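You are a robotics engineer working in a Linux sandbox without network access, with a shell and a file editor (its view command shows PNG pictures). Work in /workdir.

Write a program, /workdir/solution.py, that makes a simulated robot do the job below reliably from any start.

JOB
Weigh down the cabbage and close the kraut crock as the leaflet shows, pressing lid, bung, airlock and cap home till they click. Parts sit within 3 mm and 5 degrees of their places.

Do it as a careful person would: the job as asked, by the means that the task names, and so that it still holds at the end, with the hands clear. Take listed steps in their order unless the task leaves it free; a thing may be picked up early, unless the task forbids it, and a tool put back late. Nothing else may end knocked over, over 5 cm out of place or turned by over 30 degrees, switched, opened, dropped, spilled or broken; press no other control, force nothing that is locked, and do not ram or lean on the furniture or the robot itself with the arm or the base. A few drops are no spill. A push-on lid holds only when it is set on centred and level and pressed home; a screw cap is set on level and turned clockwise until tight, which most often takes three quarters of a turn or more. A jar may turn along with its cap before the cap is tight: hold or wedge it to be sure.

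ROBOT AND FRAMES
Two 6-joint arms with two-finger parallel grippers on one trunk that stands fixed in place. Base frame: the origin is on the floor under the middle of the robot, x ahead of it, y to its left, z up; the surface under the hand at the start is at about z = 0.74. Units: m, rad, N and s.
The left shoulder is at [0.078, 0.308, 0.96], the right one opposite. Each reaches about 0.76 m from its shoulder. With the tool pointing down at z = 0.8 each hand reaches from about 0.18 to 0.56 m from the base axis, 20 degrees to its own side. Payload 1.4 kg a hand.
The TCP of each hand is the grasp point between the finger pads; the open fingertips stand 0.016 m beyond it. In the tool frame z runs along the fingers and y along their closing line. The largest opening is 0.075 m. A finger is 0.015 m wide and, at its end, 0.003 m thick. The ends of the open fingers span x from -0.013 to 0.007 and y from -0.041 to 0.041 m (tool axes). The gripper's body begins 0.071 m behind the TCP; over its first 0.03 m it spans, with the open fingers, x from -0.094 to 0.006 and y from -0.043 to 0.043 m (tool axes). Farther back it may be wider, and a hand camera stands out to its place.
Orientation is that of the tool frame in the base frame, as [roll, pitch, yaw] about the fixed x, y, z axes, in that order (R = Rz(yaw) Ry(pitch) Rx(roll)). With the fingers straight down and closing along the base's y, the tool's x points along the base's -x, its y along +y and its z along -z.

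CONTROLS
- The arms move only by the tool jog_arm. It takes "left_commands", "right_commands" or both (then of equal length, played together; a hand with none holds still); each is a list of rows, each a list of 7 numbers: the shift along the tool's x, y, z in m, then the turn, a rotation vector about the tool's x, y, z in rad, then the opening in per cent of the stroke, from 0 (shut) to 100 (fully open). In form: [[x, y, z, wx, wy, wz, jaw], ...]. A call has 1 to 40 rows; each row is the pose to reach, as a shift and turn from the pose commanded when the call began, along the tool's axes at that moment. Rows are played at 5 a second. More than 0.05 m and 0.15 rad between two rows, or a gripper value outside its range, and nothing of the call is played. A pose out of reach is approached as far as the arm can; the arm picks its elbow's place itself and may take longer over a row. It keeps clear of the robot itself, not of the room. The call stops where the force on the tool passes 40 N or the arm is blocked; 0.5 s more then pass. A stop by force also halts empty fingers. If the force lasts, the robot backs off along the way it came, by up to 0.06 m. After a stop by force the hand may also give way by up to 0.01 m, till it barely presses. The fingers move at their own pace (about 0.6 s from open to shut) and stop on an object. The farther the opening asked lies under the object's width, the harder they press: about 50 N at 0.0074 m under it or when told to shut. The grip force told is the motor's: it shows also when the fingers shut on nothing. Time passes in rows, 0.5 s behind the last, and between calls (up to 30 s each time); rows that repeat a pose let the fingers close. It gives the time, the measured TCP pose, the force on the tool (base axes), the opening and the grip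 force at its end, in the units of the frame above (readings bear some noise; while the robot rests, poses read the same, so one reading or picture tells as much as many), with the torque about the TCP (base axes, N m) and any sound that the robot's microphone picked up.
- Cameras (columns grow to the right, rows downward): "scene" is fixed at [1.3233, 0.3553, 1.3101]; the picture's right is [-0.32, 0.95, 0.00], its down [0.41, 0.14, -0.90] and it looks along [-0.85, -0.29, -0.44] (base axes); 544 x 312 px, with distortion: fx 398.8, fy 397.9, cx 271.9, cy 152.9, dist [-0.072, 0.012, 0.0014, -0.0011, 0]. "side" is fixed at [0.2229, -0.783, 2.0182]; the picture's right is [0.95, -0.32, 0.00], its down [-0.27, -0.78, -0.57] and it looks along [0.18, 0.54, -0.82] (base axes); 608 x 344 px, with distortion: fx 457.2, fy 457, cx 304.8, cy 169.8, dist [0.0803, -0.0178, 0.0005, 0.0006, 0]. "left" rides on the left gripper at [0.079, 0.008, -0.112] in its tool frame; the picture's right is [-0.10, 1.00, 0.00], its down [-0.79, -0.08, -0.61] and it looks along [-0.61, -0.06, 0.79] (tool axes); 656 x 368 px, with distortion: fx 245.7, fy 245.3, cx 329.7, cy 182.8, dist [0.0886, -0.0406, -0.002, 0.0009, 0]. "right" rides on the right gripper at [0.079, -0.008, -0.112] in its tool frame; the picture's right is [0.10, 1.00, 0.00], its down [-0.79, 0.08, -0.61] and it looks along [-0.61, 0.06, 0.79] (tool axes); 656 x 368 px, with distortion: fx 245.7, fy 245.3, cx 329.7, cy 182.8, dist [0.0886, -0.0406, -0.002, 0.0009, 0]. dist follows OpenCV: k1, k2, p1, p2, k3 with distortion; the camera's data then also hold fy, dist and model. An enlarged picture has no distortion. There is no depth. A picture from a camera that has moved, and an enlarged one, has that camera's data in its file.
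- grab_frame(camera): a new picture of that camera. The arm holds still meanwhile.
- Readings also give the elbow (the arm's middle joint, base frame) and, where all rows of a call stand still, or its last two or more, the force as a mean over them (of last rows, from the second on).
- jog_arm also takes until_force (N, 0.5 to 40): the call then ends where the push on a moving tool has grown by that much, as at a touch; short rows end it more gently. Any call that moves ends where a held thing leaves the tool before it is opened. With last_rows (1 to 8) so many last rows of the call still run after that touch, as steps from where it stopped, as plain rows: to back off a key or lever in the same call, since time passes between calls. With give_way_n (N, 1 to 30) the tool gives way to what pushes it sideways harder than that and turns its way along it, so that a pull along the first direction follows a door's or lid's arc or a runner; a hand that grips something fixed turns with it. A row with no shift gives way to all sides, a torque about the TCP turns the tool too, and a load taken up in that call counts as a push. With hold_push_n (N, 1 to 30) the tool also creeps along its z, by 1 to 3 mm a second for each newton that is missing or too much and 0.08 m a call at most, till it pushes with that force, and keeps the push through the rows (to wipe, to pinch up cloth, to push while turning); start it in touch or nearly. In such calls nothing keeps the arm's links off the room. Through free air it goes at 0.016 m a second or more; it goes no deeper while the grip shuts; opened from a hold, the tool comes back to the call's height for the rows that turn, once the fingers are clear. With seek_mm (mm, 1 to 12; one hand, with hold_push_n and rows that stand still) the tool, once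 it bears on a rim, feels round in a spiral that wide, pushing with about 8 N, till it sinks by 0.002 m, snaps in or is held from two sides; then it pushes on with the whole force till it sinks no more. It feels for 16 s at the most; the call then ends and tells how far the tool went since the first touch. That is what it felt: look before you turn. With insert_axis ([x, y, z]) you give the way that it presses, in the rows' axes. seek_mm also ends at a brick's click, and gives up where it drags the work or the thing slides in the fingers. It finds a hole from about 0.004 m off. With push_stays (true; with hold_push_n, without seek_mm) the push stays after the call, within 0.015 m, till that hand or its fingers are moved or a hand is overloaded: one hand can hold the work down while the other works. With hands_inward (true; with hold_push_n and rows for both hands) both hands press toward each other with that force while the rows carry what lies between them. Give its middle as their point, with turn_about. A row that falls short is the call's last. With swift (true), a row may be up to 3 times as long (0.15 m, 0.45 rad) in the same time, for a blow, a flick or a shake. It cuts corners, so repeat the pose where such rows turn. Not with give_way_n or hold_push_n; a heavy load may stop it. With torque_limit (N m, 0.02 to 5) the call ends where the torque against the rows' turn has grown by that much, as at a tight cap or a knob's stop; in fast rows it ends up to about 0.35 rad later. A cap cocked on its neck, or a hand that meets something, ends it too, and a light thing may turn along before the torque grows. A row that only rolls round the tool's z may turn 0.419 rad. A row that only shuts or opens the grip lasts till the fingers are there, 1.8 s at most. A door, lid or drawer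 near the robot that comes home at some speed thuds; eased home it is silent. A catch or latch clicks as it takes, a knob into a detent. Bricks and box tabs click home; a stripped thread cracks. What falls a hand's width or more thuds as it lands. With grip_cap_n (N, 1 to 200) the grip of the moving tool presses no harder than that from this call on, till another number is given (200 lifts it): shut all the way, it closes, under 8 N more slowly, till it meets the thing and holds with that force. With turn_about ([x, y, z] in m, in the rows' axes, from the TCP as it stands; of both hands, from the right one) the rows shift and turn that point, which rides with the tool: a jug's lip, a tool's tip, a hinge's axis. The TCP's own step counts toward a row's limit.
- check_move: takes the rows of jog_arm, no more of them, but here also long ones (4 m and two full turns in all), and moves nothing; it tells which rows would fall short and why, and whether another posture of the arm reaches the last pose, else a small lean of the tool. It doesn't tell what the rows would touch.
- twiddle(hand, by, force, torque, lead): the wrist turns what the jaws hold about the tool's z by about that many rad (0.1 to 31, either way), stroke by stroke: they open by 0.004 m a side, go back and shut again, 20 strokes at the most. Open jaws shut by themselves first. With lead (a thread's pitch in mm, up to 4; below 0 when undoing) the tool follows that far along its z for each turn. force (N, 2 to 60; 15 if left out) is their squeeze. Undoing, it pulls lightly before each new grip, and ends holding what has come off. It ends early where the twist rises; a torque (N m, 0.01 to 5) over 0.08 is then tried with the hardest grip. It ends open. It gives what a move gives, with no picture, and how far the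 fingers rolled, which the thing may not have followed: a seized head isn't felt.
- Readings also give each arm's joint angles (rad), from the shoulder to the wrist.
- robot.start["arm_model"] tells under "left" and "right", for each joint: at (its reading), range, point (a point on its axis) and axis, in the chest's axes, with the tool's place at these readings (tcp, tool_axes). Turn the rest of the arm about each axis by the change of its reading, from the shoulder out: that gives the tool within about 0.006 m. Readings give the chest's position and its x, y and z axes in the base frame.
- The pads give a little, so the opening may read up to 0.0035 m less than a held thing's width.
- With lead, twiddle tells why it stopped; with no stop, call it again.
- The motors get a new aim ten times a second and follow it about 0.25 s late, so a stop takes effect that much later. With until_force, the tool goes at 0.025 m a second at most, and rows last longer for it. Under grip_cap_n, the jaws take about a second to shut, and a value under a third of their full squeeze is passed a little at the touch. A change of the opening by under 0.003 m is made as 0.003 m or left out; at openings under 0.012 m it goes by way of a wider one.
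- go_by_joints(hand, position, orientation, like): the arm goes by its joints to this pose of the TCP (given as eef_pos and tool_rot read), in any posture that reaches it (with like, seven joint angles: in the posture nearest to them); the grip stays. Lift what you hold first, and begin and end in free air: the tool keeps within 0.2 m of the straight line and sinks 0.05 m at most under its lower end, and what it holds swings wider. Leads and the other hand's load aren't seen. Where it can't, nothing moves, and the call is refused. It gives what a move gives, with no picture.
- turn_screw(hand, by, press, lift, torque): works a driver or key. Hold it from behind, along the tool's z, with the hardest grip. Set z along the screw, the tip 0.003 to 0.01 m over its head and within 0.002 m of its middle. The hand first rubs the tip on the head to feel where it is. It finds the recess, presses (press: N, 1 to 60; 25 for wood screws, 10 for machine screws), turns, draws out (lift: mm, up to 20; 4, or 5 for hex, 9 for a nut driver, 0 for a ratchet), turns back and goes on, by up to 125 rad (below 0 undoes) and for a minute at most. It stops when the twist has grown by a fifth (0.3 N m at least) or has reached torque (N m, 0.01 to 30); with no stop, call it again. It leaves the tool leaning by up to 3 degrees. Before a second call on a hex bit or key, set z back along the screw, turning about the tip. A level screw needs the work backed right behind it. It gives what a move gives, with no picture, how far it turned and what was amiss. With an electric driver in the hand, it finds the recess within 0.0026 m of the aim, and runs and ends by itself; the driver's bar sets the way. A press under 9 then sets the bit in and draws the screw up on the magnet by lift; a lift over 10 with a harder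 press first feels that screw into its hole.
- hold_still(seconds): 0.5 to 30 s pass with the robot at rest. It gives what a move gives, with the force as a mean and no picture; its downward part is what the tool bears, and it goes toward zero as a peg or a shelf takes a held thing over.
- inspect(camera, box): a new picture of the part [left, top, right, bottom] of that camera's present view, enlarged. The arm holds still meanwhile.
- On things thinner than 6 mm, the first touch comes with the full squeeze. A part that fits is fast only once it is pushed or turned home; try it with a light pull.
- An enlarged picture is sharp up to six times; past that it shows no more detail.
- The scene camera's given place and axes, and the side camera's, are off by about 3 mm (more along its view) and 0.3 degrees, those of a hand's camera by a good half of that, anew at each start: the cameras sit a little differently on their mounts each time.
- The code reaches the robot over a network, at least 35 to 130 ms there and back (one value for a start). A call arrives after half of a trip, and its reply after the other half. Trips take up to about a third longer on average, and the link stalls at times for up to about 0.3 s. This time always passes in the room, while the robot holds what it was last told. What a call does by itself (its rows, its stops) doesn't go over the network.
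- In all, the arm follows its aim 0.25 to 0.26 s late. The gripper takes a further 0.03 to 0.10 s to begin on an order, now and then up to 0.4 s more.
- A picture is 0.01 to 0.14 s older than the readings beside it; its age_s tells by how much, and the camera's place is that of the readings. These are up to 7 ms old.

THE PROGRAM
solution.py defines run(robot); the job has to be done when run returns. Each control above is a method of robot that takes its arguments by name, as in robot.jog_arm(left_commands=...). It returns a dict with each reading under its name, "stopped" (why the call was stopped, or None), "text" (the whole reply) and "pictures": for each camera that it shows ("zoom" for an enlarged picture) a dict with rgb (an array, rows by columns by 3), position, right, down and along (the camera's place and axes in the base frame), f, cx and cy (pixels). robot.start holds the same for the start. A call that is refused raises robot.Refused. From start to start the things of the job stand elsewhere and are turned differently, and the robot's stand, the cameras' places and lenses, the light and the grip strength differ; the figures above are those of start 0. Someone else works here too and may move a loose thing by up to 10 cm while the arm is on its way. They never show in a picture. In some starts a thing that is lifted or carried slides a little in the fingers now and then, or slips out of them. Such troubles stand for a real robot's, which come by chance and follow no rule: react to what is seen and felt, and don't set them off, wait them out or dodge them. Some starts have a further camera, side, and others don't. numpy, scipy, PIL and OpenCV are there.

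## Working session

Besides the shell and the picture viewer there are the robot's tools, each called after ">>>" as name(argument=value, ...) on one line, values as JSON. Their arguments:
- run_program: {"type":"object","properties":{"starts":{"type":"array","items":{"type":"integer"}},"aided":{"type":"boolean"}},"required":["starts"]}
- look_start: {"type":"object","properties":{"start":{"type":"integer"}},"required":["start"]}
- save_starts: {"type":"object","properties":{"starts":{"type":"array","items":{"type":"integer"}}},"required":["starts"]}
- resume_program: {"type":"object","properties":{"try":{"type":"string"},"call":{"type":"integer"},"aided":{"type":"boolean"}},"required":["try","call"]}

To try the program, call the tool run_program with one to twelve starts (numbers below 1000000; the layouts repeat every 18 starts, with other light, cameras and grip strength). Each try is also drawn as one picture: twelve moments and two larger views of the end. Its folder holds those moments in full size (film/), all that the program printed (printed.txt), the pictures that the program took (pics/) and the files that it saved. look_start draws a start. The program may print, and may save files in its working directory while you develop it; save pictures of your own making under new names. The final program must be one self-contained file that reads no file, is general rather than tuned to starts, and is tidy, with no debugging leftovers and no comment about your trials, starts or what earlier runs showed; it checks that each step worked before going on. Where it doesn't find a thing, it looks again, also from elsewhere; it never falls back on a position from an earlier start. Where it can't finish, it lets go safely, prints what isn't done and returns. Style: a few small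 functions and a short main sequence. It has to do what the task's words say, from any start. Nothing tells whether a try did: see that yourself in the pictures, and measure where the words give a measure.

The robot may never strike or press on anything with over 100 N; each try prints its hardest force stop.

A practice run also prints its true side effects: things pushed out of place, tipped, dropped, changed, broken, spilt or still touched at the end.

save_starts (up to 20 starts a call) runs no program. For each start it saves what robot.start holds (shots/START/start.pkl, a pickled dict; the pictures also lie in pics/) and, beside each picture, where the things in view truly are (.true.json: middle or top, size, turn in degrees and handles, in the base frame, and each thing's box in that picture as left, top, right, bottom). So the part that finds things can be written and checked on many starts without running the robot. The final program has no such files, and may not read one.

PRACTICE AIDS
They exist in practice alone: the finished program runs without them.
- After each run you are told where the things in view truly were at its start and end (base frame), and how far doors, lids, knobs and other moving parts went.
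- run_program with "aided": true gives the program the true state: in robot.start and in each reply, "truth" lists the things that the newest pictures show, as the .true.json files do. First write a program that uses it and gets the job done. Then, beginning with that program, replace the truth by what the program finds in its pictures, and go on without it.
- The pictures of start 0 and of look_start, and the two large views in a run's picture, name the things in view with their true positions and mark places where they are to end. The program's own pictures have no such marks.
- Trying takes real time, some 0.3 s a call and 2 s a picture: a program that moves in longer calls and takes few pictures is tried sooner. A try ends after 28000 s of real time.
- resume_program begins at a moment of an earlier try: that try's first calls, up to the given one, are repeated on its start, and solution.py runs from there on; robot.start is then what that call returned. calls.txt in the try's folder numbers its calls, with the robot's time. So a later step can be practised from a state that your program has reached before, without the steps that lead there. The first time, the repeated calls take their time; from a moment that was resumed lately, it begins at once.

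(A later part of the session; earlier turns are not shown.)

```bash
cd /workdir && cat dev/geo.py dev/parts.py
```

```text
from copy import copy
from dataclasses import dataclass, replace
from functools import lru_cache
from itertools import product

import cv2
import numpy as np
from numpy.linalg import inv, norm
from scipy.optimize import least_squares
from scipy.spatial.transform import Rotation

MM, DEG = 1e-3, np.pi / 180
UP = np.array([0.0, 0.0, 1.0])
TABLE, TRAY = 0.74, 0.744


# ---------------------------------------------------------------- poses

def pose(position=(0, 0, 0), turn=np.eye(3)):
    """Make a 4x4 pose from a position and a rotation matrix or vector."""
    T = np.eye(4)
    T[:3, :3] = turn if np.ndim(turn) == 2 else Rotation.from_rotvec(turn).as_matrix()
    T[:3, 3] = position
    return T


def spin(axis, angle, position=(0, 0, 0)):
    """Make a pose that is turned about the x, y or z axis (0, 1, 2)."""
    T = pose(position)
    i, j = (axis + 1) % 3, (axis + 2) % 3
    T[i, i] = T[j, j] = np.cos(angle)
    T[j, i], T[i, j] = np.sin(angle), -np.sin(angle)
    return T


def carry(T, points):
    return np.asarray(points) @ T[:3, :3].T + T[:3, 3]


def raised(T, height):
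    return pose(height * UP) @ T


def between(A, B, step, turn):
    """Give poses from A to B, without A, that are at most a step (m) and a turn (rad) apart."""
    shift, axis = (B - A)[:3, 3], turn_of(inv(A) @ B)
    count = int(max(norm(shift) / step, norm(axis) / turn)) + 1
    return [pose(shift * k / count) @ A @ pose(turn=axis * k / count) for k in range(1, count + 1)]


def turn_of(T):
    return Rotation.from_matrix(T[:3, :3]).as_rotvec()


def bearing(v):
    return np.arctan2(v[1], v[0])


def lean(T):
    return np.arccos(min(T[2, 2], 1))


def upright(T):
    return spin(2, bearing(T[:3, 0]), T[:3, 3])


def apart(A, B):
    """The level distance between two poses."""
    return norm((A - B)[:2, 3])


def toward(angle, length=1.0):
    return length * np.array([np.cos(angle), np.sin(angle), 0])


def unit(v):
    return v / (norm(v, axis=-1, keepdims=True) + 1e-12)


# ---------------------------------------------------------------- shapes

class Shape:
    """A solid as triangles, and as edges with the normals of the two faces that meet there."""

    def __init__(self, triangles, edges):
        self.triangles, self.edges = triangles, edges

    def __add__(self, other):
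        return Shape(np.vstack([self.triangles, other.triangles]), np.vstack([self.edges, other.edges]))

    def at(self, T):
        ends, normals = self.edges[:, :2], self.edges[:, 2:]
        return Shape(carry(T, self.triangles), np.hstack([carry(T, ends), normals @ T[:3, :3].T]))


def loft(rings, clear=False):
    """Skin anticlockwise rings of points (mm), listed from the underside round to the top."""
    a = np.array(rings, float) * MM
    b = np.roll(a, -1, 1)
    normal = unit(np.cross(b[1:] - a[:-1], a[1:] - b[:-1]))
    triangles = np.vstack([np.stack([a[:-1], b[:-1], b[1:]], 2), np.stack([a[:-1], b[1:], a[1:]], 2)])
    edges = np.vstack([np.stack([a[1:-1], b[1:-1], normal[:-1], normal[1:]], 2),
                       np.stack([a[:-1], a[1:], np.roll(normal, 1, 1), normal], 2)])
    return Shape(triangles.reshape(-1, 3, 3)[:0 if clear else None], edges.reshape(-1, 4, 3))


def arc(radius, first, last, count):
    angle = np.linspace(first, last, count) * DEG
    return radius * np.c_[np.cos(angle), np.sin(angle)]


def around(T, radius, low, high):
    """Points on an upright cylinder (mm) round a pose."""
    ring = arc(radius, 0, 315, 8)
    return carry(T, np.vstack([np.c_[ring, np.full(8, z)] for z in (low, high)]) * MM)


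def box(x0, x1, y0, y1):
    return [(x0, y0), (x1, y0), (x1, y1), (x0, y1)]


def lathe(*profile, clear=False):
    """A round body from (radius, height) pairs in mm."""
    return loft([np.c_[arc(r, 0, 354, 60), np.full(60, z)] for r, z in profile], clear)


def prism(*levels):
    """A body with flat ends from (outline, height) pairs in mm."""
    rings = [np.c_[outline, np.full(len(outline), z)] for outline, z in levels]
    return loft([0 * rings[0] + rings[0].mean(0), *rings, 0 * rings[-1] + rings[-1].mean(0)])


def fingers(gap):
    """Both fingers in the tool's frame."""
    finger = prism((box(-59, 8, 2, 22), -57.6), (box(-33, 8, 0, 6), -14.6), (box(-5.5, 8, 0, 2.3), 13.4))
    other = Shape(finger.triangles[:, ::-1] * [1, -1, 1], finger.edges * [1, -1, 1])
    return finger.at(pose((0, gap / 2, 0))) + other.at(pose((0, -gap / 2, 0)))


# ---------------------------------------------------------------- seeing

class View:
    """A picture with its camera's pose, and the things that are known to stand in the way."""

    def __init__(self, picture, blockers=()):
        axes = np.c_[picture['right'], picture['down'], picture['along']]
        self.T = pose(picture['position'], Rotation.from_matrix(axes).as_matrix())
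        self.f, self.centre = picture['f'], np.array([picture['cx'], picture['cy']]) - 0.5
        self.rgb, self.size = picture['rgb'], np.array(picture['rgb'].shape[1::-1])
        self.blockers = list(blockers)
        self.smooth = cv2.GaussianBlur(self.rgb.astype(np.float32), (0, 0), 0.7) + 20
        tone = np.log(self.smooth)
        self.tint = tone[..., ::2] - tone[..., 1:2]
        dy, dx = np.gradient(tone, axis=(0, 1))
        tensor = np.dstack([(dx * dx - dy * dy).sum(2), (2 * dx * dy).sum(2), (dx * dx + dy * dy).sum(2)])
        tensor = cv2.GaussianBlur(tensor, (0, 0), 1.2)
        self.grain = cv2.GaussianBlur(tensor[..., :2] / (tensor[..., 2:] + 0.03 ** 2), (0, 0), 1)

    def project(self, points):
        return self.centre + self.f * carry(inv(self.T), points)[..., :2] / self.depth(points)[..., None]

    def depth(self, points):
        return np.maximum((points - self.T[:3, 3]) @ self.T[:3, 2], MM)

    def normals(self, points, directions):
        return unit(self.project(points + 1e-4 * directions) - self.project(points))[:, ::-1] * [1, -1]

    def shows(self, points, *shapes):
        """Tell which points lie in the picture and behind neither a blocker nor one of the shapes."""
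        pixels = self.project(points)
        seen = np.all((pixels > 2) & (pixels < self.size - 3), -1)
        for shape in (*shapes, *self.blockers):
            seen[seen] = ~hidden(points[seen], self.T[:3, 3], shape.triangles)
        return seen


def sample(image, pixels):
    if not len(pixels):
        return np.zeros((*pixels.shape[:-1], image.shape[2]))
    flat = pixels.reshape(len(pixels), -1, 2).astype(np.float32)
    values = cv2.remap(image, flat, None, cv2.INTER_LINEAR, borderMode=cv2.BORDER_REPLICATE)
    return values.reshape(*pixels.shape[:-1], -1)


def hidden(points, eye, triangles):
    """Tell which points lie behind one of the triangles."""
    a, b, c = (triangles - eye).transpose(1, 0, 2)
    volume = np.sum(a * np.cross(c, b), 1)
    a, b, c, volume = (x[volume > 1e-13] for x in (a, b, c, volume))
    rays = points - eye - 0.7 * MM * unit(points - eye)
    u, v, w = rays @ np.cross(b, a).T, rays @ np.cross(c, b).T, rays @ np.cross(a, c).T
    return np.any((u >= 0) & (v >= 0) & (w >= 0) & (u + v + w > volume), 1)


def contour(shape, view, count=500):
    """Give points, their normals in the picture and weights along the shape's visible edges."""
    start, end, left, right = shape.edges.transpose(1, 0, 2)
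    facing = [np.sum(n * (view.T[:3, 3] - start), 1) > 0 for n in (left, right)]
    outline = facing[0] != facing[1]
    keep = outline | (np.sum(left * right, 1) < 0.85) & (facing[0] | (len(shape.triangles) < len(start) / 2))
    start, step, weight = start[keep], (end - start)[keep], np.where(outline, 1.0, 0.5)[keep]
    ends = [np.clip(view.project(p), -50, view.size + 50) for p in (start, start + step)]
    marks = np.r_[0, np.cumsum(norm(ends[1] - ends[0], axis=1))]
    where = np.interp(np.arange(0.5, marks[-1], max(marks[-1] / count, 2)), marks, np.arange(len(marks)))
    i = where.astype(int)
    points = start[i] + (where - i)[:, None] * step[i]
    seen = view.shows(points, shape)
    return points[seen], view.normals(points[seen], unit(step[i][seen])), weight[i][seen]


def agreement(view, pixels, normals, weights):
    """Score sets of pixels by how well the picture has edges there that run the right way."""
    doubled = np.c_[normals[:, 0] ** 2 - normals[:, 1] ** 2, 2 * normals[:, 0] * normals[:, 1]]
    inside = np.all((pixels > 0) & (pixels < view.size), -1)
    return (np.sum(sample(view.grain, pixels) * doubled, -1) * inside) @ weights / weights.sum()


def edges_near(view, pixels, normals, reach):
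    """Give the offset (px) and the clearness (0 to 1) of the picture's edges along each normal."""
    across, along = np.arange(-reach - 2, reach + 3), np.array([-3, -1, 1, 3])
    colour = sample(view.smooth, pixels[:, None, None] + across[:, None, None] * normals[:, None, None]
                    + along[:, None] * normals[:, None, None, ::-1] * [1, -1])
    colour /= colour.mean((1, 2), keepdims=True)
    slope = norm((colour[:, 2:] - colour[:, :-2]).mean(2), axis=-1)
    strength = np.maximum(slope - norm(colour[:, 1:-1, 3] - colour[:, 1:-1, 0], axis=-1) / 3, 0)
    before, here, after = slope[:, :-2], slope[:, 1:-1], slope[:, 2:]
    peak = (here > before) & (here >= after)
    offset = across[2:-2] + 0.5 * peak * (after - before) / np.maximum(2 * here - before - after, 1e-6)
    return offset, peak * strength[:, 1:-1] ** 2 / (strength[:, 1:-1] ** 2 + 0.05 ** 2)


def edge_terms(shape, T, view, width):
    """Give, for points on the shape's edges, how they move with its pose, and the picture's edges near them."""
    points, normals, weights = contour(shape.at(T), view)
    pixels = view.project(points)
    slope = np.c_[view.f * normals, -np.sum(normals * (pixels - view.centre), 1)] @ view.T[:3, :3].T
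    J = np.c_[slope, np.cross(points - T[:3, 3], slope)] / view.depth(points)[:, None]
    return J, weights, *edges_near(view, pixels, normals, int(2.5 * width) + 2)


def refine(shape, T, views, guess, spread):
    """Move the pose till the shape's edges lie on those in the views. Give it, and the share of edges that match.

    The pose is drawn toward the guess by the spread: m along and rad about the base's axes."""
    quality = 0.0
    for width in (7, 5, 3.5, 2.5, 1.7, 1.2):
        J, weights, offset, clear = map(np.concatenate, zip(*[edge_terms(shape, T, view, width) for view in views]))
        if len(J) < 15:
            return T, 0.0
        moved, step = np.r_[(T - guess)[:3, 3], turn_of(T @ inv(guess))], np.zeros(6)
        for _ in range(10):
            vote = clear * np.exp(-0.5 * ((offset - (J @ step)[:, None]) / width) ** 2)
            total = vote.sum(1) + 1e-9
            w = weights * total / (total + 0.3) / (8 * width ** 2)
            step = np.linalg.solve(J.T @ (w[:, None] * J) + np.diag(spread ** -2),
                                   J.T @ (w * (vote * offset).sum(1) / total) - moved / spread ** 2)
        T = pose(T[:3, 3] + step[:3], pose(turn=step[3:])[:3, :3] @ T[:3, :3])
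        quality = np.average(vote.max(1), weights=weights)
    return T, quality


def spread(level, height, tilt, yaw=None):
    """How far a pose may lie from its guess, given in mm and degrees."""
    return np.array([level * MM, level * MM, height * MM, tilt * DEG, tilt * DEG, (yaw or tilt) * DEG])


def grid(reach, count):
    return np.dstack(np.meshgrid(*[np.linspace(-reach, reach, count)] * 2)).reshape(-1, 2)


def measure(shape, guess, view, spread, reach):
    """Slide the shape over the picture by up to reach (m) and refine the likeliest places. Give the best."""
    points, normals, weights = contour(shape.at(guess), view, 250)
    if len(points) < 15:
        return guess, 0.0
    scale = view.f / np.median(view.depth(points))
    shifts = grid(reach, min(int(reach * scale / 1.5) + 2, 70))
    score = agreement(view, view.project(points) + scale * shifts[:, None], normals, weights)
    fits = []
    for _ in range(3):
        best = shifts[np.argmax(score)]
        fits.append(refine(shape, pose(view.T[:3, :2] @ best) @ guess, [view], guess, spread))
        score[norm(shifts - best, axis=1) * scale < 7] = -1
    return max(fits, key=lambda fit: fit[1])
from geo import *


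# ---------------------------------------------------------------- the kit

@dataclass(eq=False)
class Part:
    """One part of the kit. Measures are in mm, from the middle of the part's foot."""
    name: str
    shape: Shape
    tint: tuple           # log(red / green) and log(blue / green)
    columns: list         # inner radius, outer radius and height of the room that it takes
    width: float = 0      # between the fingers
    tips: float = 0       # height of the fingertips when it is gripped
    mouth: float = 0      # height in the crock at which it starts to enter its place
    seat: float = 0       # height in the crock at which it is home
    clicks: bool = False
    handle: float = 0     # how far to the side of its middle it is gripped
    pose: object = None
    fitted: bool = False

    @property
    def radius(self):
        return self.columns[0][1]

    @property
    def top(self):
        return self.shape.edges[:, 0, 2].max() / MM

    @property
    def fall(self):
        """How far above its seat the fingers have to let go, if its place is too narrow for them."""
        return max(self.mouth + 3 - self.tips - self.seat, 0) if self.name == 'bell' else 0

    @property
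    def solid(self):
        return self.shape.at(self.pose)


def make_kit():
    """The crock and its parts, in the leaflet's order."""
    half_moon = np.vstack([arc(61, 1.9, 178.1, 31), arc(12, 170.4, 9.6, 7)])
    stone = (prism((half_moon, 0), (half_moon, 18))
             + prism((box(-20, 20, 27, 39), 18), (box(-20, 20, 27, 39), 32), (box(-18, 18, 29, 37), 34)))
    crock = lathe((0, 0), (68, 0), (76, 12), (76, 158), (74, 160), (68, 160), (66, 158), (66, 105), (0, 105))
    plate = lathe((0, 0), (63, 0), (63, 3), (62, 4), (8, 4), (8, 35), (7, 36), (0, 36))
    lid = lathe((0, 0), (65, 0), (65, 10), (78, 10), (78, 14), (76, 16), (21, 16), (21, 36), (13.2, 36), (12.2, 35),
                (12.2, 0))
    bung = lathe((0, 0), (12, 0), (12, 14), (16, 14), (16, 28), (6, 28), (5.2, 27.2), (5.2, 0))
    cup = (lathe((0, 0), (5, 0), (5, 22), (18, 22), (18, 78), (16, 78), (16, 25), (5, 25), clear=True)
           + lathe((0, 25), (5, 25), (5, 62), (0, 62)))
    bell = lathe((0, 0), (11.5, 0), (11.5, 45), (10, 47), (0, 47))
    cap = lathe((0, 0), (21.5, 0), (21.5, 14.3), (20.3, 15.5), (0, 15.5))
    return [Part('crock', crock, (0.35, -0.42), [(66, 76, 160)]),
            Part('plate', plate, (-0.33, -0.57), [(0, 63, 4), (0, 8, 36)], 16, 12, 160, 105),
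            Part('stone', stone, (0.11, -0.24), [(0, 61, 16)], 12, 22, 160, 109, handle=33),
            Part('stone', stone, (0.11, -0.24), [(0, 61, 16)], 12, 22, 160, 109, handle=33),
            Part('lid', lid, (0.02, -0.06), [(0, 78, 14), (0, 21, 36)], 42, 19, 160, 150, True),
            Part('bung', bung, (0.6, -0.24), [(0, 16, 28)], 32, 16, 186, 172, True),
            Part('cup', cup, (0.0, -0.1), [(0, 18, 78)], 36, 34, 200, 178, True),
            Part('bell', bell, (0.1, -0.9), [(0, 11.5, 47)], 23, 35, 256, 203),
            Part('cap', cap, (-0.37, 0.2), [(0, 21.5, 15.5)], 43, 4, 256, 243, True)]


def clearance(points, parts, floor=TRAY):
    """The distance from the points to the floor or to the nearest of the parts."""
    least = points[:, 2].min() - floor
    for part in parts:
        x, y, z = carry(inv(part.pose), points).T / MM
        radius = np.hypot(x, y)
        for inner, outer, top in part.columns:
            least = min(least, np.max([inner - radius, radius - outer, z - top], 0).min() * MM)
    return least
```

```bash
cd /workdir && cat dev/find.py dev/kin.py dev/arm.py
```

```text
from parts import *


# ---------------------------------------------------------------- finding

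def off_colour(part, T, view):
    """How far the colour that the view has at this pose lies from the part's."""
    solid = part.shape.at(T)
    a, b, c = solid.triangles.transpose(1, 0, 2)
    area = np.sum(np.cross(b - a, c - a) * (view.T[:3, 3] - a), 1).clip(0).cumsum()
    points = (a + b + c)[np.searchsorted(area, np.linspace(0.01, 0.99, 60) * area[-1])] / 3
    points = points[view.shows(points, solid)]
    return norm(np.median(sample(view.tint, view.project(points)), 0) - part.tint) if len(points) else 1.0


def rating(part, T, quality, view):
    """How well a fit looks like the part, in outline and colour."""
    return quality - max(off_colour(part, T, view) - 0.25, 0)


def search(part, view, middle, reach):
    """Look for the part standing within reach (m) of the middle. Give rated poses, the best first."""
    tile, count = (0.12, 36) if part.radius > 50 else (0.06, 25)
    offsets = np.pad(grid(tile / 2, count), [(0, 0), (0, 1)])
    centres = middle + np.pad(grid(reach, round(2 * reach / tile) + 1), [(0, 0), (0, 1)])
    guesses = []
    for centre in centres:
        if view.shows(around(pose(centre), part.radius, 0, 30)).mean() > 0.3:
            for yaw in np.arange(0, 360, 15 if part.name == 'stone' else 360) * DEG:
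                points, normals, weights = contour(part.shape.at(spin(2, yaw, centre)), view, 80)
                if len(points) >= 15:
                    score = agreement(view, view.project(points + offsets[:, None]), normals, weights)
                    guesses.append((score.max(), spin(2, yaw, centre + offsets[score.argmax()])))
    fits = []
    while guesses and len(fits) < 8:
        _, guess = max(guesses, key=lambda entry: entry[0])
        guesses = [entry for entry in guesses if apart(entry[1], guess) > 0.01]
        T, quality = refine(part.shape, guess, [view], guess, spread(10, 3, 1, 10))
        fits.append((T, rating(part, T, quality, view)))
    return sorted(fits, key=lambda fit: -fit[1])
from geo import *


# ---------------------------------------------------------------- the arm's geometry

UPPER_ARM, FOREARM, ELBOW_BEND, WRIST = 0.264, 0.25225, 0.2402, 0.074
TOOL = np.array([0.044, 0.0, 0.1663])
LOW, HIGH = np.array([[-2.5, -1.53, 0.035, -1.535, -1.535, -2.05], [2.5, 2.05, 3.05, 1.535, 1.535, 2.05]])
BODY = (prism((box(-94, 8, -45, 45), -95), (box(-94, 8, -45, 45), -55))
        + prism((box(-95, -10, -35, 35), -250), (box(-95, -10, -35, 35), -95))
        + prism((box(0, 112, -22, 22), -125), (box(0, 92, -22, 22), -100)))


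def forward(base, q):
    """The tool's pose for the joint angles: swing, shoulder, elbow, wrist pitch, wrist yaw, roll."""
    elbow = spin(2, q[0], base) @ spin(1, q[1], (0.02, 0, 0)) @ spin(1, q[2] - ELBOW_BEND, (0, 0, UPPER_ARM))
    wrist = elbow @ spin(1, q[3] + ELBOW_BEND, (0, 0, FOREARM)) @ spin(0, q[4], (0, 0, WRIST))
    return wrist @ spin(2, q[5]) @ pose(TOOL)


def inverse(base, T):
    """The joint angles for a pose of the tool, and their smallest margin (rad, below 0 out of reach)."""
    wrist = carry(T, -TOOL) - base
    swing = bearing(wrist)
    R = (spin(2, -swing) @ T)[:3, :3]
    pitch = np.arctan2(R[0, 2], R[2, 2]) % (2 * np.pi)
    out, up = norm(wrist[:2]) - 0.02 - WRIST * np.sin(pitch), wrist[2] - WRIST * np.cos(pitch)
    cosine = (out ** 2 + up ** 2 - UPPER_ARM ** 2 - FOREARM ** 2) / (2 * UPPER_ARM * FOREARM)
    bend = np.arccos(np.clip(cosine, -1, 1))
    shoulder = np.arctan2(out, up) - np.arctan2(FOREARM * np.sin(bend), UPPER_ARM + FOREARM * np.cos(bend))
    q = np.array([swing, shoulder, bend + ELBOW_BEND, pitch - shoulder - bend - ELBOW_BEND,
                  -np.arcsin(R[1, 2]), np.arctan2(R[1, 0], R[1, 1])])
    return q, min(*(q - LOW), *(HIGH - q), 1 - cosine if cosine > 1 else bend / 3)


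def aimed(heading, tilt, position=(0, 0, 0)):
    """The tool with its closing line level, pointing down and by the tilt toward the heading."""
    return spin(2, heading, position) @ spin(1, np.pi - tilt)


@lru_cache(maxsize=8)
def hand_points(gap):
    start, end = (fingers(gap) + BODY).edges[:, :2].transpose(1, 0, 2)
    return np.linspace(start, end, 10).reshape(-1, 3)
from kin import *
from find import *


# ---------------------------------------------------------------- an arm with its camera

class Trouble(Exception):
    """A step didn't work."""


def enlarge(robot, camera, T, points):
    """Take a picture of that part of a camera's view which holds the points. T is the camera's pose."""
    whole = robot.start['pictures'][camera]
    size = np.array(whole['rgb'].shape[1::-1])
    local = carry(inv(T), points)
    pixels = np.clip(whole['f'] * local[:, :2] / local[:, 2:].clip(0.01) + (whole['cx'], whole['cy']), 0, size)
    half = np.clip(max((np.ptp(pixels, axis=0) + 16) / size), 1 / 6, 1) * size / 2
    middle = np.clip((pixels.min(0) + pixels.max(0)) / 2, half, size - half)
    frame = [int(x) for x in (*(middle - half), *(middle + half))]
    return robot.inspect(camera=camera, box=frame)['pictures']['zoom']


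class Arm:
    """Moves and looks in true poses. The readings differ from them by errors that the arm learns."""

    def __init__(self, robot, side, kit):
        self.robot, self.side, self.kit = robot, side, kit
        self.base = np.add(robot.start['chest position'], [*robot.start['arm_model'][side]['point'][0][:2], 0])
        self.errors = np.zeros(9)                  # of the six joints and of the base's place
        self.jaw, self.load, self.grip = 100, None, None
        self.note(robot.start)
        self.told_mount = self.mount = inv(self.reading) @ View(robot.start['pictures'][side]).T

    def note(self, reply):
        turn = Rotation.from_euler('xyz', reply[self.side + '_tool_rot']).as_matrix()
        self.reading, self.gap = pose(reply[self.side + '_eef_pos'], turn), reply[self.side + '_finger_gap']
        return reply

    def corrected(self, reading, errors):
        return forward(self.base + errors[6:], inverse(self.base, reading)[0] + errors[:6])

    @property
    def pose(self):
        return self.corrected(self.reading, self.errors)

    def joints(self, T):
        return inverse(self.base + self.errors[6:], T)[0] - self.errors[:6]

    def margin(self, T):
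        q, margin = inverse(self.base + self.errors[6:], T)
        return min(margin, inverse(self.base, forward(self.base, q - self.errors[:6]))[1])

    def within_reach(self, T):
        """The pose, drawn toward the shoulder as far as it takes to reach it."""
        drawn = [pose(toward(bearing(self.base - T[:3, 3]), by)) @ T for by in np.arange(0, 0.2, 0.005)]
        return next((T for T in drawn if self.margin(T) > 0.06), T)

    def clearance(self, T):
        points = hand_points(self.gap)
        if self.load:
            points = np.vstack([points, carry(inv(self.grip), self.load.shape.edges[::3, 0])])
        return clearance(carry(T, points), self.others(self.load))

    def others(self, part):
        return [other for other in self.kit if other.pose is not None and other is not part]

    def jog(self, shifts, **options):
        rows = [[*S[:3, 3].tolist(), *turn_of(S).tolist(), self.jaw] for S in shifts]
        return self.note(self.robot.jog_arm(**{self.side + '_commands': rows}, **options))

    def follow(self, path, step=0.035, **options):
        """Move through the poses, by at most a step a row. Give the last reply."""
        way = [self.reading]
        for T in path:
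            way += between(way[-1], forward(self.base, self.joints(T)), step, 0.13)
        way = way[1:] + way[-1:]
        while way:
            reply = self.jog([inv(self.reading) @ T for T in way[:38]], **options)
            way = [] if reply['stopped'] else way[38:]
        return reply

    def travel(self, goal):
        """Go up, across and down to the goal, high enough to pass over everything."""
        start = self.pose
        for height in np.arange(min(start[2, 3], goal[2, 3]), 1.2, 0.02):
            up, down = ([self.within_reach(raised(T, max(height - T[2, 3], 0) * k / 3)) for k in (1, 2, 3)]
                        for T in (start, goal))
            first, last = self.joints(up[-1]), self.joints(down[-1])
            across = [self.corrected(forward(self.base, q), self.errors)
                      for q in np.linspace(first, last, int(abs(last - first).max() / 0.1) + 2)]
            if min(map(self.clearance, across)) > 0.025:
                break
        path = [T for T, U in zip(up + across + down[::-1], [start] + up + across + down[::-1]) if norm(T - U) > MM]
        stopped = self.follow(path + [goal])['stopped']
        if stopped:
            raise Trouble(f'the {self.side} arm was stopped: {stopped}')

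    def face(self, point, heading, dip, distance):
        """Bring the camera to look at the point past the fingers, as near to the given way as can be reached."""
        def cost(option):
            return abs(option[0]) + abs(option[1]) + 0.7 * abs(option[2]) + 250 * option[3]
        options = product(range(-75, 76, 15), (0, -10, -20, 10), (0, -15, 15, -30, 30), (0, 0.04, 0.08, 0.14, 0.22))
        for turn, steeper, aside, farther in sorted(options, key=cost):
            down = dip + steeper * DEG
            eye = point - (distance + farther) * (toward(heading + turn * DEG, np.cos(down)) - np.sin(down) * UP)
            T = aimed(heading + (turn + aside) * DEG, 69 * DEG - down, eye) @ pose(-self.mount[:3, 3])
            if T[2, 3] > TABLE + 0.11 and self.margin(T) > 0.15 and self.clearance(T) > 0.055:
                return self.travel(T)
        raise Trouble(f'the {self.side} arm found no place to look from')

    def look(self, points):
        """Take a picture of the points with the hand's camera."""
        view = View(enlarge(self.robot, self.side, self.pose @ self.mount, points))
        self.reading = view.T @ inv(self.told_mount)
        view.T, view.blockers = self.pose @ self.mount, [fingers(self.gap).at(self.pose)]
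        return view

    def park(self):
        """Draw the hand back to its own side."""
        outward = self.bearing_to(self.kit[0].pose[:3, 3]) + np.sign(self.base[1]) * 70 * DEG
        rest = aimed(outward, 10 * DEG, self.base + toward(outward, 0.28) + 0.07 * UP)
        if apart(self.pose, rest) > 0.02:
            self.travel(rest)

    def set_jaw(self, gap, **options):
        """Open or shut the fingers to a gap (m). Give the reply."""
        self.jaw = float(np.clip(gap / 0.075 * 100, 0, 100))
        return self.jog([pose()] * 2, **options)

    def bearing_to(self, point):
        return bearing(point - self.base)
```

```bash
cd /workdir && cat dev/calib.py dev/plan.py
```

```text
from arm import *
import builtins


# ---------------------------------------------------------------- getting to know the room

def find_crock(robot, crock):
    for camera in ('scene', 'side'):
        if camera in robot.start['pictures']:
            T = View(robot.start['pictures'][camera]).T
            table = np.pad(grid(0.54, 5), [(0, 0), (0, 1)]) + (0.45, 0, TABLE)
            view = View(enlarge(robot, camera, T, np.vstack([table, table + UP])))
            for T, rated in search(crock, view, table.mean(0), 0.54):
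                if rated > 0.5:
                    view = View(enlarge(robot, camera, view.T, around(T, 110, -20, 180)))
                    T, _ = measure(crock.shape, upright(T), view, spread(30, 8, 0.5), 0.02)
                    crock.pose = pose([*T[:2, 3], TABLE])
                    view.T = pose((crock.pose - T)[:3, 3]) @ view.T
                    return view
    raise Trouble('the crock was not found')


def find_fingers(arm):
    """Learn where the camera sits, from where it sees the open fingers."""
    view = arm.look(carry(arm.pose, fingers(arm.gap).edges[:, 0].clip((-0.03, -1, -0.02), 1)))
    view.T, view.blockers = arm.mount, []
    T, quality = measure(fingers(arm.gap), pose(), view, spread(3, 3, 0.1), 0.006)
    log('fingers', arm.side, T[:3, 3] / MM, quality)
    if quality > 0.25:
        arm.mount = inv(T) @ arm.mount


def learn_errors(arm, sightings, crock):
    """Fit the arm's errors to pairs of a reading and the crock's pose as seen from the tool."""
    def misfit(errors):
        seen = [inv(crock.pose) @ arm.corrected(reading, errors) @ T for reading, T in sightings]
        gaps = [np.r_[(carry(T, 0.14 * UP) - 0.14 * UP) / MM, T[:2, 2] / (0.3 * DEG)] for T in seen]
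        return np.r_[np.ravel(gaps), errors / np.repeat([0.02, 0.1, 0.03], 3)]
    fit = least_squares(misfit, arm.errors, loss='soft_l1', x_scale=0.01)
    arm.errors = fit.x
    return abs(fit.fun[:-9]).max()


def calibrate(arm, crock):
    """Look at the crock from several sides and learn the arm's errors. Give the views."""
    middle, outward = carry(crock.pose, 0.11 * UP), np.sign(arm.base[1])
    sightings, views = [], []
    for turn, dip, distance in ((0, 45, 0.35), (0, 25, 0.3), (-30, 30, 0.3), (-60, 30, 0.3), (-35, 60, 0.3),
                                (10, 60, 0.3), (35, 35, 0.3)):
        arm.face(middle, arm.bearing_to(middle) + outward * turn * DEG, dip * DEG, distance)
        doubt = 60 if not sightings else 30 if len(sightings) < 3 else 15
        view = arm.look(around(crock.pose, 76 + doubt, -doubt, 160 + doubt))
        rolls = [view.T @ spin(2, roll * DEG) @ inv(view.T) for roll in ((0,) if sightings else (0, -5, 5))]
        fits = [measure(crock.shape, roll @ crock.pose, view, spread(doubt, doubt, doubt / 10), doubt * MM) for roll in rolls]
        T, quality = max(fits, key=lambda fit: fit[1])
        if quality < 0.65: log('crock', arm.side, (T - crock.pose)[:3, 3] / MM, T[:2, 2] / DEG, quality)
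        show(view, crock.shape.at(T))
        if quality > 0.45:
            sightings.append((arm.reading, inv(arm.pose) @ T))
            misfit = learn_errors(arm, sightings, crock)
            view.T = arm.pose @ arm.mount
            views.append(view)
    log('errors', arm.errors[:6] / DEG, arm.errors[6:] / MM, len(sightings), misfit)
    if len(sightings) < 4 or misfit > 5:
        raise Trouble(f'the {arm.side} arm did not see the crock well')
    return views


def label_yaw(crock, views):
    """Find the pale label on the crock's wall. Give the yaw of a line that runs along it."""
    angles = np.arange(360) * DEG
    outward = np.array([toward(angle) for angle in angles])
    wall = crock.pose[:3, 3] + 0.076 * outward
    paleness, weight = np.zeros(360), np.full(360, 1e-6)
    for view in views:
        rows = wall + np.array([56, 58, 77, 79, 40, 45, 90, 95])[:, None, None] * MM * UP
        green = np.log(sample(view.smooth, view.project(rows))[..., 1])
        facing = np.sum(outward * unit(view.T[:3, 3] - rows[2]), 1)
        seen = view.shows(rows[[0, -1]]).all(0) * np.clip(facing - 0.2, 0, 1) ** 2
        paleness += seen * np.clip((green[:4].mean(0) - green[4:].mean(0)) / 0.4, 0, 1)
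        weight += seen
    evidence = (paleness - 0.5 * weight) / (weight + 0.02)
    score = sum(np.roll(evidence, shift) for shift in range(-35, 36))
    builtins.LABEL = evidence
    log('label', np.argmax(score) + 90, score.max())
    return angles[np.argmax(score)] + np.pi / 2


def handle_of(part, T):
    return pose(carry(T, (0, part.handle * MM, 0)))


def assign(sightings):
    """Give each part its best sighting that doesn't stand where another part does."""
    placed = []
    for _, T, part in sorted(sightings, key=lambda sighting: -sighting[0]):
        if part not in placed and all(
                min(apart(T, other.pose), apart(handle_of(part, T), handle_of(other, other.pose)))
                > 0.8 * max(part.radius, other.radius) * MM for other in placed):
            part.pose = upright(T)
            placed.append(part)


def survey(arms, missing):
    """Look over the table on both sides of the crock, and again from elsewhere, till the parts are found."""
    kit, crock = arms[0].kit, arms[0].kit[0].pose[:3, 3]
    sightings = [(1, part.pose, part) for part in kit if part.pose is not None and part not in missing and not part.fitted]
    for part in missing:
        part.pose = None
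    for turn, dip, ahead in ((0, 50, -0.03), (30, 40, 0), (-25, 55, -0.1), (0, 45, 0.08)):
        for side in (1, -1):
            point = crock + carry(spin(2, bearing(crock)), (ahead, side * 0.28, TRAY - TABLE))
            arm = min(arms, key=lambda arm: norm(arm.base - point))
            arm.face(point, arm.bearing_to(point) + side * turn * DEG, dip * DEG, 0.35)
            view = arm.look(around(pose(point), 230, 0, 80))
            fits = {part.name: part for part in missing}
            fits = {name: search(part, view, point, 0.24) for name, part in fits.items()}
            sightings += [(rated, T, part) for part in missing for T, rated in fits[part.name] if rated > 0.45]
        assign(sightings)
        show(view, *[part.solid for part in kit if part.pose is not None])
        if all(part.pose is not None for part in missing):
            return log('survey', *[part.pose[:3, 3] / MM for part in missing])
    raise Trouble('not found: ' + ', '.join(part.name for part in missing if part.pose is None))
from arm import *


# ---------------------------------------------------------------- planning

@dataclass
class Hold:
    """A way for an arm to hold a part that stands at a place."""
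    arm: Arm
    place: np.ndarray
    grip: np.ndarray      # the tool's pose in the part's frame
    width: float
    cost: float


def grip_on(part, tilt, turn):
    """The tool's pose in the part's frame, with the part's handle between the pads."""
    height = part.tips * MM + 0.016 * np.cos(tilt) + 0.007 * np.sin(tilt)
    return aimed(turn, tilt, (0, part.handle * MM, height) - toward(turn, 0.002 + 0.004 * np.sin(tilt)))


def holds(arm, part, places, rise):
    """The best hold at one of the places for each kind of grip. The hand has to be able to rise from it."""
    best = {}
    for place, tilt, turn in product(places, range(0, 71, 5), range(0, 360, 90) if part.handle else range(-90, 91, 10)):
        if not part.handle:
            place = spin(2, arm.bearing_to(place[:3, 3]) + turn * DEG, place[:3, 3])
        kind = tilt, turn if part.handle else 0
        grip, width = grip_on(part, *np.multiply(kind, DEG)), 0.04 if kind[1] % 180 else part.width * MM
        tool = place @ grip
        margin = min(arm.margin(tool), arm.margin(raised(tool, rise)))
        if margin > 0.08:
            others = arm.others(part) + [replace(part, pose=place)]
            room = clearance(carry(tool, hand_points(width + 0.006)), others, min(place[2, 3], TRAY))
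            cost = tilt / 60 + abs(arm.joints(tool)[4]) + 0.2 / (margin - 0.05) + 0.004 / max(room, MM) + (width > part.width * MM)
            if room > 0.002 and cost < getattr(best.get(kind), 'cost', np.inf):
                best[kind] = Hold(arm, place, grip, width, cost)
    return best


def cheapest(takes, puts):
    """The best pair of holds with the same grip, and its cost."""
    return min(((takes[k].cost + puts[k].cost, takes[k], puts[k]) for k in takes if k in puts),
               key=lambda move: move[0], default=(np.inf, None, None))


def plan(arms, part, goals):
    """Give the holds for taking the part and for putting it at a goal, or else on the table for a new grip."""
    takes = [holds(arm, part, [part.pose], 0.05) for arm in arms]
    puts = [holds(arm, part, goals, (part.mouth - part.seat - part.fall + 6) * MM) for arm in arms]
    moves = list(map(cheapest, takes, puts))
    if min(move[0] for move in moves) > 8 and part.name != 'cup':
        crock = arms[0].kit[0].pose[:3, 3]
        for yaw in np.arange(0, 360, 20 if part.handle else 360) * DEG:
            spot = spin(2, yaw, crock - toward(bearing(crock), 0.2)) @ pose((0, -part.handle * MM, 0))
            rests = [holds(arm, part, [spot], 0.05) for arm in arms]
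            onward = min(move[0] for move in map(cheapest, rests, puts))
            moves += [(cost + onward, take, put) for cost, take, put in map(cheapest, takes, rests)]
    cost, take, put = min(moves, key=lambda move: move[0])
    if cost == np.inf:
        raise Trouble(f'no arm can bring the {part.name} to its place')
    log('plan', part.name, take.arm.side, lean(take.grip @ spin(0, np.pi)) / DEG, take.width, cost, put.place[:3, 3] / MM)
    return take, put
```

```bash
cd /workdir && cat dev/job.py dev/devlog.py dev/truth.py dev/dbg.py
```

```text
from calib import *
from plan import *


# ---------------------------------------------------------------- taking and fitting

def sight(arm, part, guess, doubt, reach):
    """Measure a part's pose with the hand's camera. Give the pose, its rating and the view."""
    view = arm.look(around(guess, part.radius + reach / MM, -reach / MM, part.top + reach / MM))
    view.blockers += [other.solid for other in arm.others(part)]
    T, quality = measure(part.shape, guess, view, doubt, reach)
    show(view, part.shape.at(T), name=part.name, T=T, hand=arm.pose, gap=arm.gap)
    log('sight', part.name, (T - guess)[:3, 3] / MM, turn_of(T @ inv(guess)) / DEG, quality, off_colour(part, T, view))
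    return T, rating(part, T, quality, view), view


def settle(arm, goal, within=1.2):
    """Go to a pose, and correct by the readings till the soft joints leave the tool within so many mm of it."""
    arm.follow([goal], step=0.01)
    for _ in range(5):
        miss = (arm.pose - goal)[:3, 3]
        if norm(miss * (1, 1, 0.7)) < within * MM:
            break
        arm.follow([pose(0.3 * miss) @ goal])
    log(' settle', _, (arm.pose - goal)[:3, 3] / MM)


def take(part, hold):
    """Look at the part closely, grip it and lift it."""
    arm, grip = hold.arm, inv(part.pose) @ hold.place @ hold.grip
    rise = (part.top - part.tips + 12) * MM
    arm.jaw = min(100, (hold.width + 0.024) / 0.075 * 100)
    views = []
    for back in (0.07, 0):
        above = raised(part.pose @ grip, rise) @ pose((0, 0, -back))
        arm.travel(above) if back else arm.follow([above])
        T, rated, view = sight(arm, part, part.pose, spread(8, 2, 0.5, 5), 0.012)
        if rated < 0.4:
            raise Trouble(f'the {part.name} is not where it was')
        views.append(view)
        T, _ = refine(part.shape, T, views, part.pose, spread(8, 2, 0.5, 5))
        part.pose = upright(T) if part.handle else pose(T[:3, 3], part.pose[:3, :3])
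    arm.follow([raised(part.pose @ grip, rise)])
    settle(arm, part.pose @ grip)
    reply = arm.set_jaw(0, grip_cap_n=45 if part.radius > 30 else 25)
    log('grip', part.name, arm.gap / MM, reply[arm.side + '_finger_force'], (arm.pose - part.pose @ grip)[:3, 3] / MM)
    if abs(arm.gap - hold.width + 0.002) > 0.005:
        raise Trouble(f'the {part.name} was not gripped')
    arm.load, arm.grip = part, inv(part.pose) @ arm.pose
    arm.follow([raised(arm.pose, 0.05)], step=0.015)
    T, rated, _ = sight(arm, part, arm.pose @ inv(arm.grip), spread(2, 2, 3), 0.006)
    arm.grip = inv(T) @ arm.pose


def stack(kit):
    """The crock with all that is fitted, in the crock's frame."""
    shape = kit[0].shape
    for part in kit[4:]:
        if part.fitted:
            shape += part.shape.at(inv(kit[0].pose) @ part.pose)
    return shape


def move_stack(kit, T):
    shift = T @ inv(kit[0].pose)
    for part in kit:
        if part.fitted or part is kit[0]:
            part.pose = shift @ part.pose


def align(arm, eye, part, goal):
    """Bring the held part to the goal, which is given in the crock's frame, by what the cameras see of both."""
    kit, crock = arm.kit, arm.kit[0]
    for _ in range(6):
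        views, T = [], arm.pose @ inv(arm.grip)
        for camera in (arm, eye) if eye else (arm,):
            view = camera.look(around(T, max(part.radius + 10, 40), -45, part.top + 8))
            view.blockers = [fingers(arm.gap).at(arm.pose), BODY.at(arm.pose)] * (camera is eye) + view.blockers
            seen = copy(view)
            seen.blockers = view.blockers + [part.shape.at(T)]
            top = raised(crock.pose, part.mouth * MM)
            S, quality = measure(stack(kit).at(pose(-part.mouth * MM * UP)), top, seen, spread(5, 3, 0.4), 0.008)
            show(view, stack(kit).at(S @ pose(-part.mouth * MM * UP)))
            log(' stack', camera.side, (S - top)[:3, 3] / MM, turn_of(S @ inv(top)) / DEG, quality)
            if camera is arm:
                move_stack(kit, pose((S - top)[:3, 3]) @ crock.pose)
                top = raised(crock.pose, part.mouth * MM)
            view.T = top @ inv(S) @ view.T
            view.blockers = view.blockers + [stack(kit).at(crock.pose)]
            views.append(view)
        guess = T
        T, quality = measure(part.shape, guess, views[0], spread(3, 3, 3), 0.005)
        T, quality = refine(part.shape, T, views, guess, spread(3, 3, 3))
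        for view in views:
            show(view, part.shape.at(T), name=part.name, T=T, hand=arm.pose, gap=arm.gap, crock=crock.pose)
        arm.grip = inv(T) @ arm.pose
        miss = inv(crock.pose @ goal) @ T
        log(' held', (T - guess)[:3, 3] / MM, turn_of(T @ inv(guess)) / DEG, quality, 'miss', (T - crock.pose @ goal)[:3, 3] / MM, turn_of(T @ inv(crock.pose @ goal)) / DEG)
        if _ and norm(miss[:2, 3]) < 1.5 * MM and norm(turn_of(miss)) < 1 * DEG:
            return
        settle(arm, crock.pose @ goal @ arm.grip)


def set_down(arm, place):
    """Lower the held part in stages till it hangs just over the place."""
    for height in (0.03, 0.012, 0.004):
        if (arm.pose @ inv(arm.grip) - place)[2, 3] > height + 0.005:
            arm.follow([raised(place, height) @ arm.grip], step=0.01)
    settle(arm, raised(place, 0.8 * MM) @ arm.grip, 0.8)


def press(arm, eye, part, place):
    crock = arm.kit[0]
    def state(what, reply):
        T = inv(crock.pose) @ arm.pose @ inv(arm.grip)
        log(what, T[:3, 3] / MM, T[:2, 2] / DEG, reply[arm.side + '_contact_force'], arm.gap / MM, reply['text'].split('1.0]]')[-1].strip())
    settle(arm, raised(place, (part.mouth - part.seat + 2) * MM) @ arm.grip, 0.7)
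    down = (-arm.pose[2, :3]).tolist()
    state('seek', arm.jog([pose()] * 30, hold_push_n=28, seek_mm=3, insert_axis=down))
    eye.look(around(place, 45, -10, part.top + 10))
    state('push', arm.jog([pose()] * 10, hold_push_n=30, insert_axis=down))
    eye.look(around(place, 45, -10, part.top + 10))


def let_go(arm, part, width):
    part.pose = upright(arm.pose @ inv(arm.grip))
    arm.set_jaw(width + 0.007)
    arm.load = None
    if part.seat < 140 or part.pose[2, 3] < 0.8:
        arm.follow([arm.within_reach(raised(arm.pose, 0.05))], step=0.015)
    else:
        arm.follow([raised(arm.pose, 0.004), raised(arm.pose, 0.01) @ pose((0, 0, -0.06))], step=0.015)


def fit(arms, part, goals):
    while not part.fitted:
        hold, put = plan(arms, part, goals)
        arm, crock = hold.arm, hold.arm.kit[0]
        other = arms[1 - arms.index(arm)]
        other.park()
        take(part, hold)
        checkpoint(arms, 'holding ' + part.name)
        if put.place[2, 3] < TRAY:
            arm.travel(raised(put.place, 0.015) @ arm.grip)
            set_down(arm, put.place)
            let_go(arm, part, hold.width)
            continue
        hover = inv(crock.pose) @ raised(put.place, (part.mouth - part.seat - part.fall + 6) * MM)
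        arm.travel(crock.pose @ hover @ arm.grip)
        eye = other if part.clicks or part.radius < 30 else None
        if eye:
            point = carry(crock.pose, part.mouth * MM * UP)
            eye.face(point, arm.bearing_to(point) - np.sign(eye.base[1]) * 85 * DEG, 25 * DEG, 0.28)
        align(arm, eye, part, hover)
        checkpoint(arms, 'aligned ' + part.name)
        place = raised(crock.pose @ hover, (part.seat + part.fall - part.mouth - 6) * MM)
        if part.clicks:
            press(arm, eye, part, place)
        else:
            set_down(arm, place)
        log('seat', (inv(crock.pose) @ arm.pose @ inv(arm.grip))[:3, 3] / MM)
        let_go(arm, part, hold.width)
        part.fitted = True
        part.pose = place
        point = carry(crock.pose, (part.seat + part.top) * MM * UP)
        arm.face(point, arm.bearing_to(point), (65 if part.seat < 140 else 20) * DEG, 0.22)
        view = arm.look(around(crock.pose, 85, 130, max(170, part.seat + part.top + 10)))
        part.fitted = False
        S, _ = measure(stack(arm.kit), crock.pose, view, spread(3, 3, 0.5), 0.006)
        part.fitted = True
        view.T = crock.pose @ inv(S) @ view.T
        view.blockers += [p.solid for p in arm.others(part)]
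        T, quality = measure(part.shape, part.pose, view, spread(3, 3, 2), 0.005)
        show(view, part.shape.at(T), name=part.name, T=T, hand=arm.pose, gap=arm.gap, crock=crock.pose)
        part.pose = T
        log('placed', (inv(crock.pose) @ T)[:3, 3] / MM, turn_of(inv(crock.pose) @ T) / DEG, quality)
        checkpoint(arms, 'fitted ' + part.name)


def run(robot):
    kit = make_kit()
    crock = kit[0]
    arms = [Arm(robot, side, kit) for side in ('left', 'right')]
    views = [find_crock(robot, crock)]
    for arm in arms:
        find_fingers(arm)
    for arm, other in (arms, arms[::-1]):
        other.park()
        views += calibrate(arm, crock)
    arms[1].park()
    crock.pose = crock.pose @ spin(2, label_yaw(crock, views))
    survey(arms, kit[1:])
    checkpoint(arms, 'surveyed')
    build(arms)


def build(arms):
    kit = arms[0].kit
    crock = kit[0]
    for part in kit[1:]:
        if part.fitted:
            continue
        goal = raised(crock.pose, (part.seat + part.fall) * MM)
        goals = [goal]
        if part is kit[2]:
            goals.append(goal @ spin(2, np.pi))
        if part is kit[3] and (inv(crock.pose) @ kit[2].pose)[0, 0] > 0:
            goals = [goal @ spin(2, np.pi)]
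        fit(arms, part, goals)
import sys, builtins, time, pickle
sys.path.insert(0,'/workdir/tmp')
import numpy as np, cv2
np.set_printoptions(precision=1,suppress=True,linewidth=220)
N=[0]; CALL=[0]; SHOW=[True]
def log(*a):
    with open('log.txt','a') as f: print(f'[{CALL[0]}]',*[f'{x:.3f}' if isinstance(x,(float,np.floating)) and abs(x)<1 else f'{x:.1f}' if isinstance(x,(float,np.floating)) else x for x in a],file=f)
def show(view,*shapes,**info):
    if not SHOW[0]: return
    import geo, dbg
    N[0]+=1
    im=view.rgb.copy()
    for sh in shapes:
        P,D,W=geo.contour(sh,view,260)
        for (u,v),w in zip(view.project(P),W): cv2.circle(im,(int(u*8),int(v*8)),9,(255,0,255) if w>=1 else (0,255,255),-1,cv2.LINE_AA,3)
    with open('views.pkl','ab') as fh: pickle.dump(dict(call=CALL[0],n=N[0],T=view.T,f=view.f,centre=view.centre,jpg=cv2.imencode('.jpg',view.rgb,[cv2.IMWRITE_JPEG_QUALITY,97])[1],info=info),fh)
    cv2.imwrite(f'v{getattr(view,"call",CALL[0]):03d}_{N[0]:03d}.jpg',im[...,::-1],[cv2.IMWRITE_JPEG_QUALITY,88])
builtins.log, builtins.show = log, show
class Counted:
    def __init__(self,robot,first=0): self.r=robot; self.start=robot.start; self.Refused=robot.Refused; CALL[0]=first
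    def __getattr__(self,k):
        f=getattr(self.r,k)
        def g(**kw):
            CALL[0]+=1
            o=f(**kw)
            if isinstance(o,dict) and 'truth' in o and o['truth']: builtins.TRUTH=o['truth']
            if k not in('inspect','grab_frame','check_move'):
                with open('replies.txt','a') as fh: print(f'[{CALL[0]}]',k,{a:(b if 'commands' not in a else len(b)) for a,b in kw.items()},'\n',o['text'],file=fh)
                with open('moves.pkl','ab') as fh: pickle.dump((CALL[0],k,kw,{a:b for a,b in o.items() if a not in('pictures','truth')}),fh)
            return o
        return g

def checkpoint(arms,name):
    state=dict(call=CALL[0],kit=[(p.pose,p.fitted) for p in arms[0].kit],arms=[{k:(v if k!='load' else (arms[0].kit.index(v) if v else None)) for k,v in a.__dict__.items() if k not in('robot','kit')} for a in arms])
    pickle.dump(state,open(f'cp_{CALL[0]}.pkl','wb')); log('checkpoint',name)
def restore(robot,kit,Arm,path,first):
    state=pickle.load(open(path,'rb')); CALL[0]=state['call']; arms=[]
    for p,(T,f) in zip(kit,state['kit']): p.pose,p.fitted=T,f
    for d in state['arms']:
        a=Arm.__new__(Arm); a.__dict__.update(d); a.robot,a.kit=robot,kit; a.load=None if d['load'] is None else kit[d['load']]; arms.append(a)
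    robot.start=first
    return arms
builtins.checkpoint=checkpoint
import json,glob,pickle,numpy as np
from geo import *
NAMES={'kraut crock':'crock','brine plate':'plate','stone weight':'stone','airlock bell':'bell','crock lid':'lid','bung':'bung','airlock cup':'cup','dust cap':'cap'}
def poses(things):
    out={}
    for t in things:
        k=NAMES.get(t['name'])
        if not k: continue
        T=pose([*t['centre'][:2],t['foot_top_z'][0]],[0,0,t['yaw']*DEG])
        if k=='stone':
            T=T@pose([0,-0.0315,0])
            if 'stone' in out and abs(out['stone']-T).max()>0.01: k='stone2'
        out[k]=T
    return out
def layout(s):
    return poses([t for f in sorted(glob.glob(f'/workdir/shots/{s%18}/pics/*.true.json')) for t in json.load(open(f))['things']])
def start(s): return pickle.load(open(f'/workdir/shots/{s}/start.pkl','rb'))
import sys; sys.path.insert(0,'/workdir/tmp'); sys.path.insert(0,'/workdir/dev')
from util import *
import cv2, numpy as np
np.set_printoptions(precision=2,suppress=True,linewidth=200)
def undist(p):
    if 'dist' not in p: return p
    K=np.array([[p['f'],0,p['cx']-.5],[0,p['fy'],p['cy']-.5],[0,0,1]]); K2=K.copy(); K2[1,1]=p['f']
    q=dict(p); q['rgb']=cv2.undistort(p['rgb'],K,np.array(p['dist']),None,K2); q.pop('dist'); q.pop('fy'); return q
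def overlay(G,view,shapes,scale=1,im=None,col=(255,0,255),count=300):
    if im is None: im=cv2.resize(view.rgb,None,fx=scale,fy=scale,interpolation=cv2.INTER_CUBIC)
    for s in shapes:
        P,D,W=G.contour(s,view,count)
        for (u,v),w in zip(view.project(P),W):
            x,y=int(round((u+.5)*scale-.5)),int(round((v+.5)*scale-.5))
            cv2.rectangle(im,(x,y),(x+(scale>1),y+(scale>1)),col if w>=1 else (0,255,255),-1)
    return im
```

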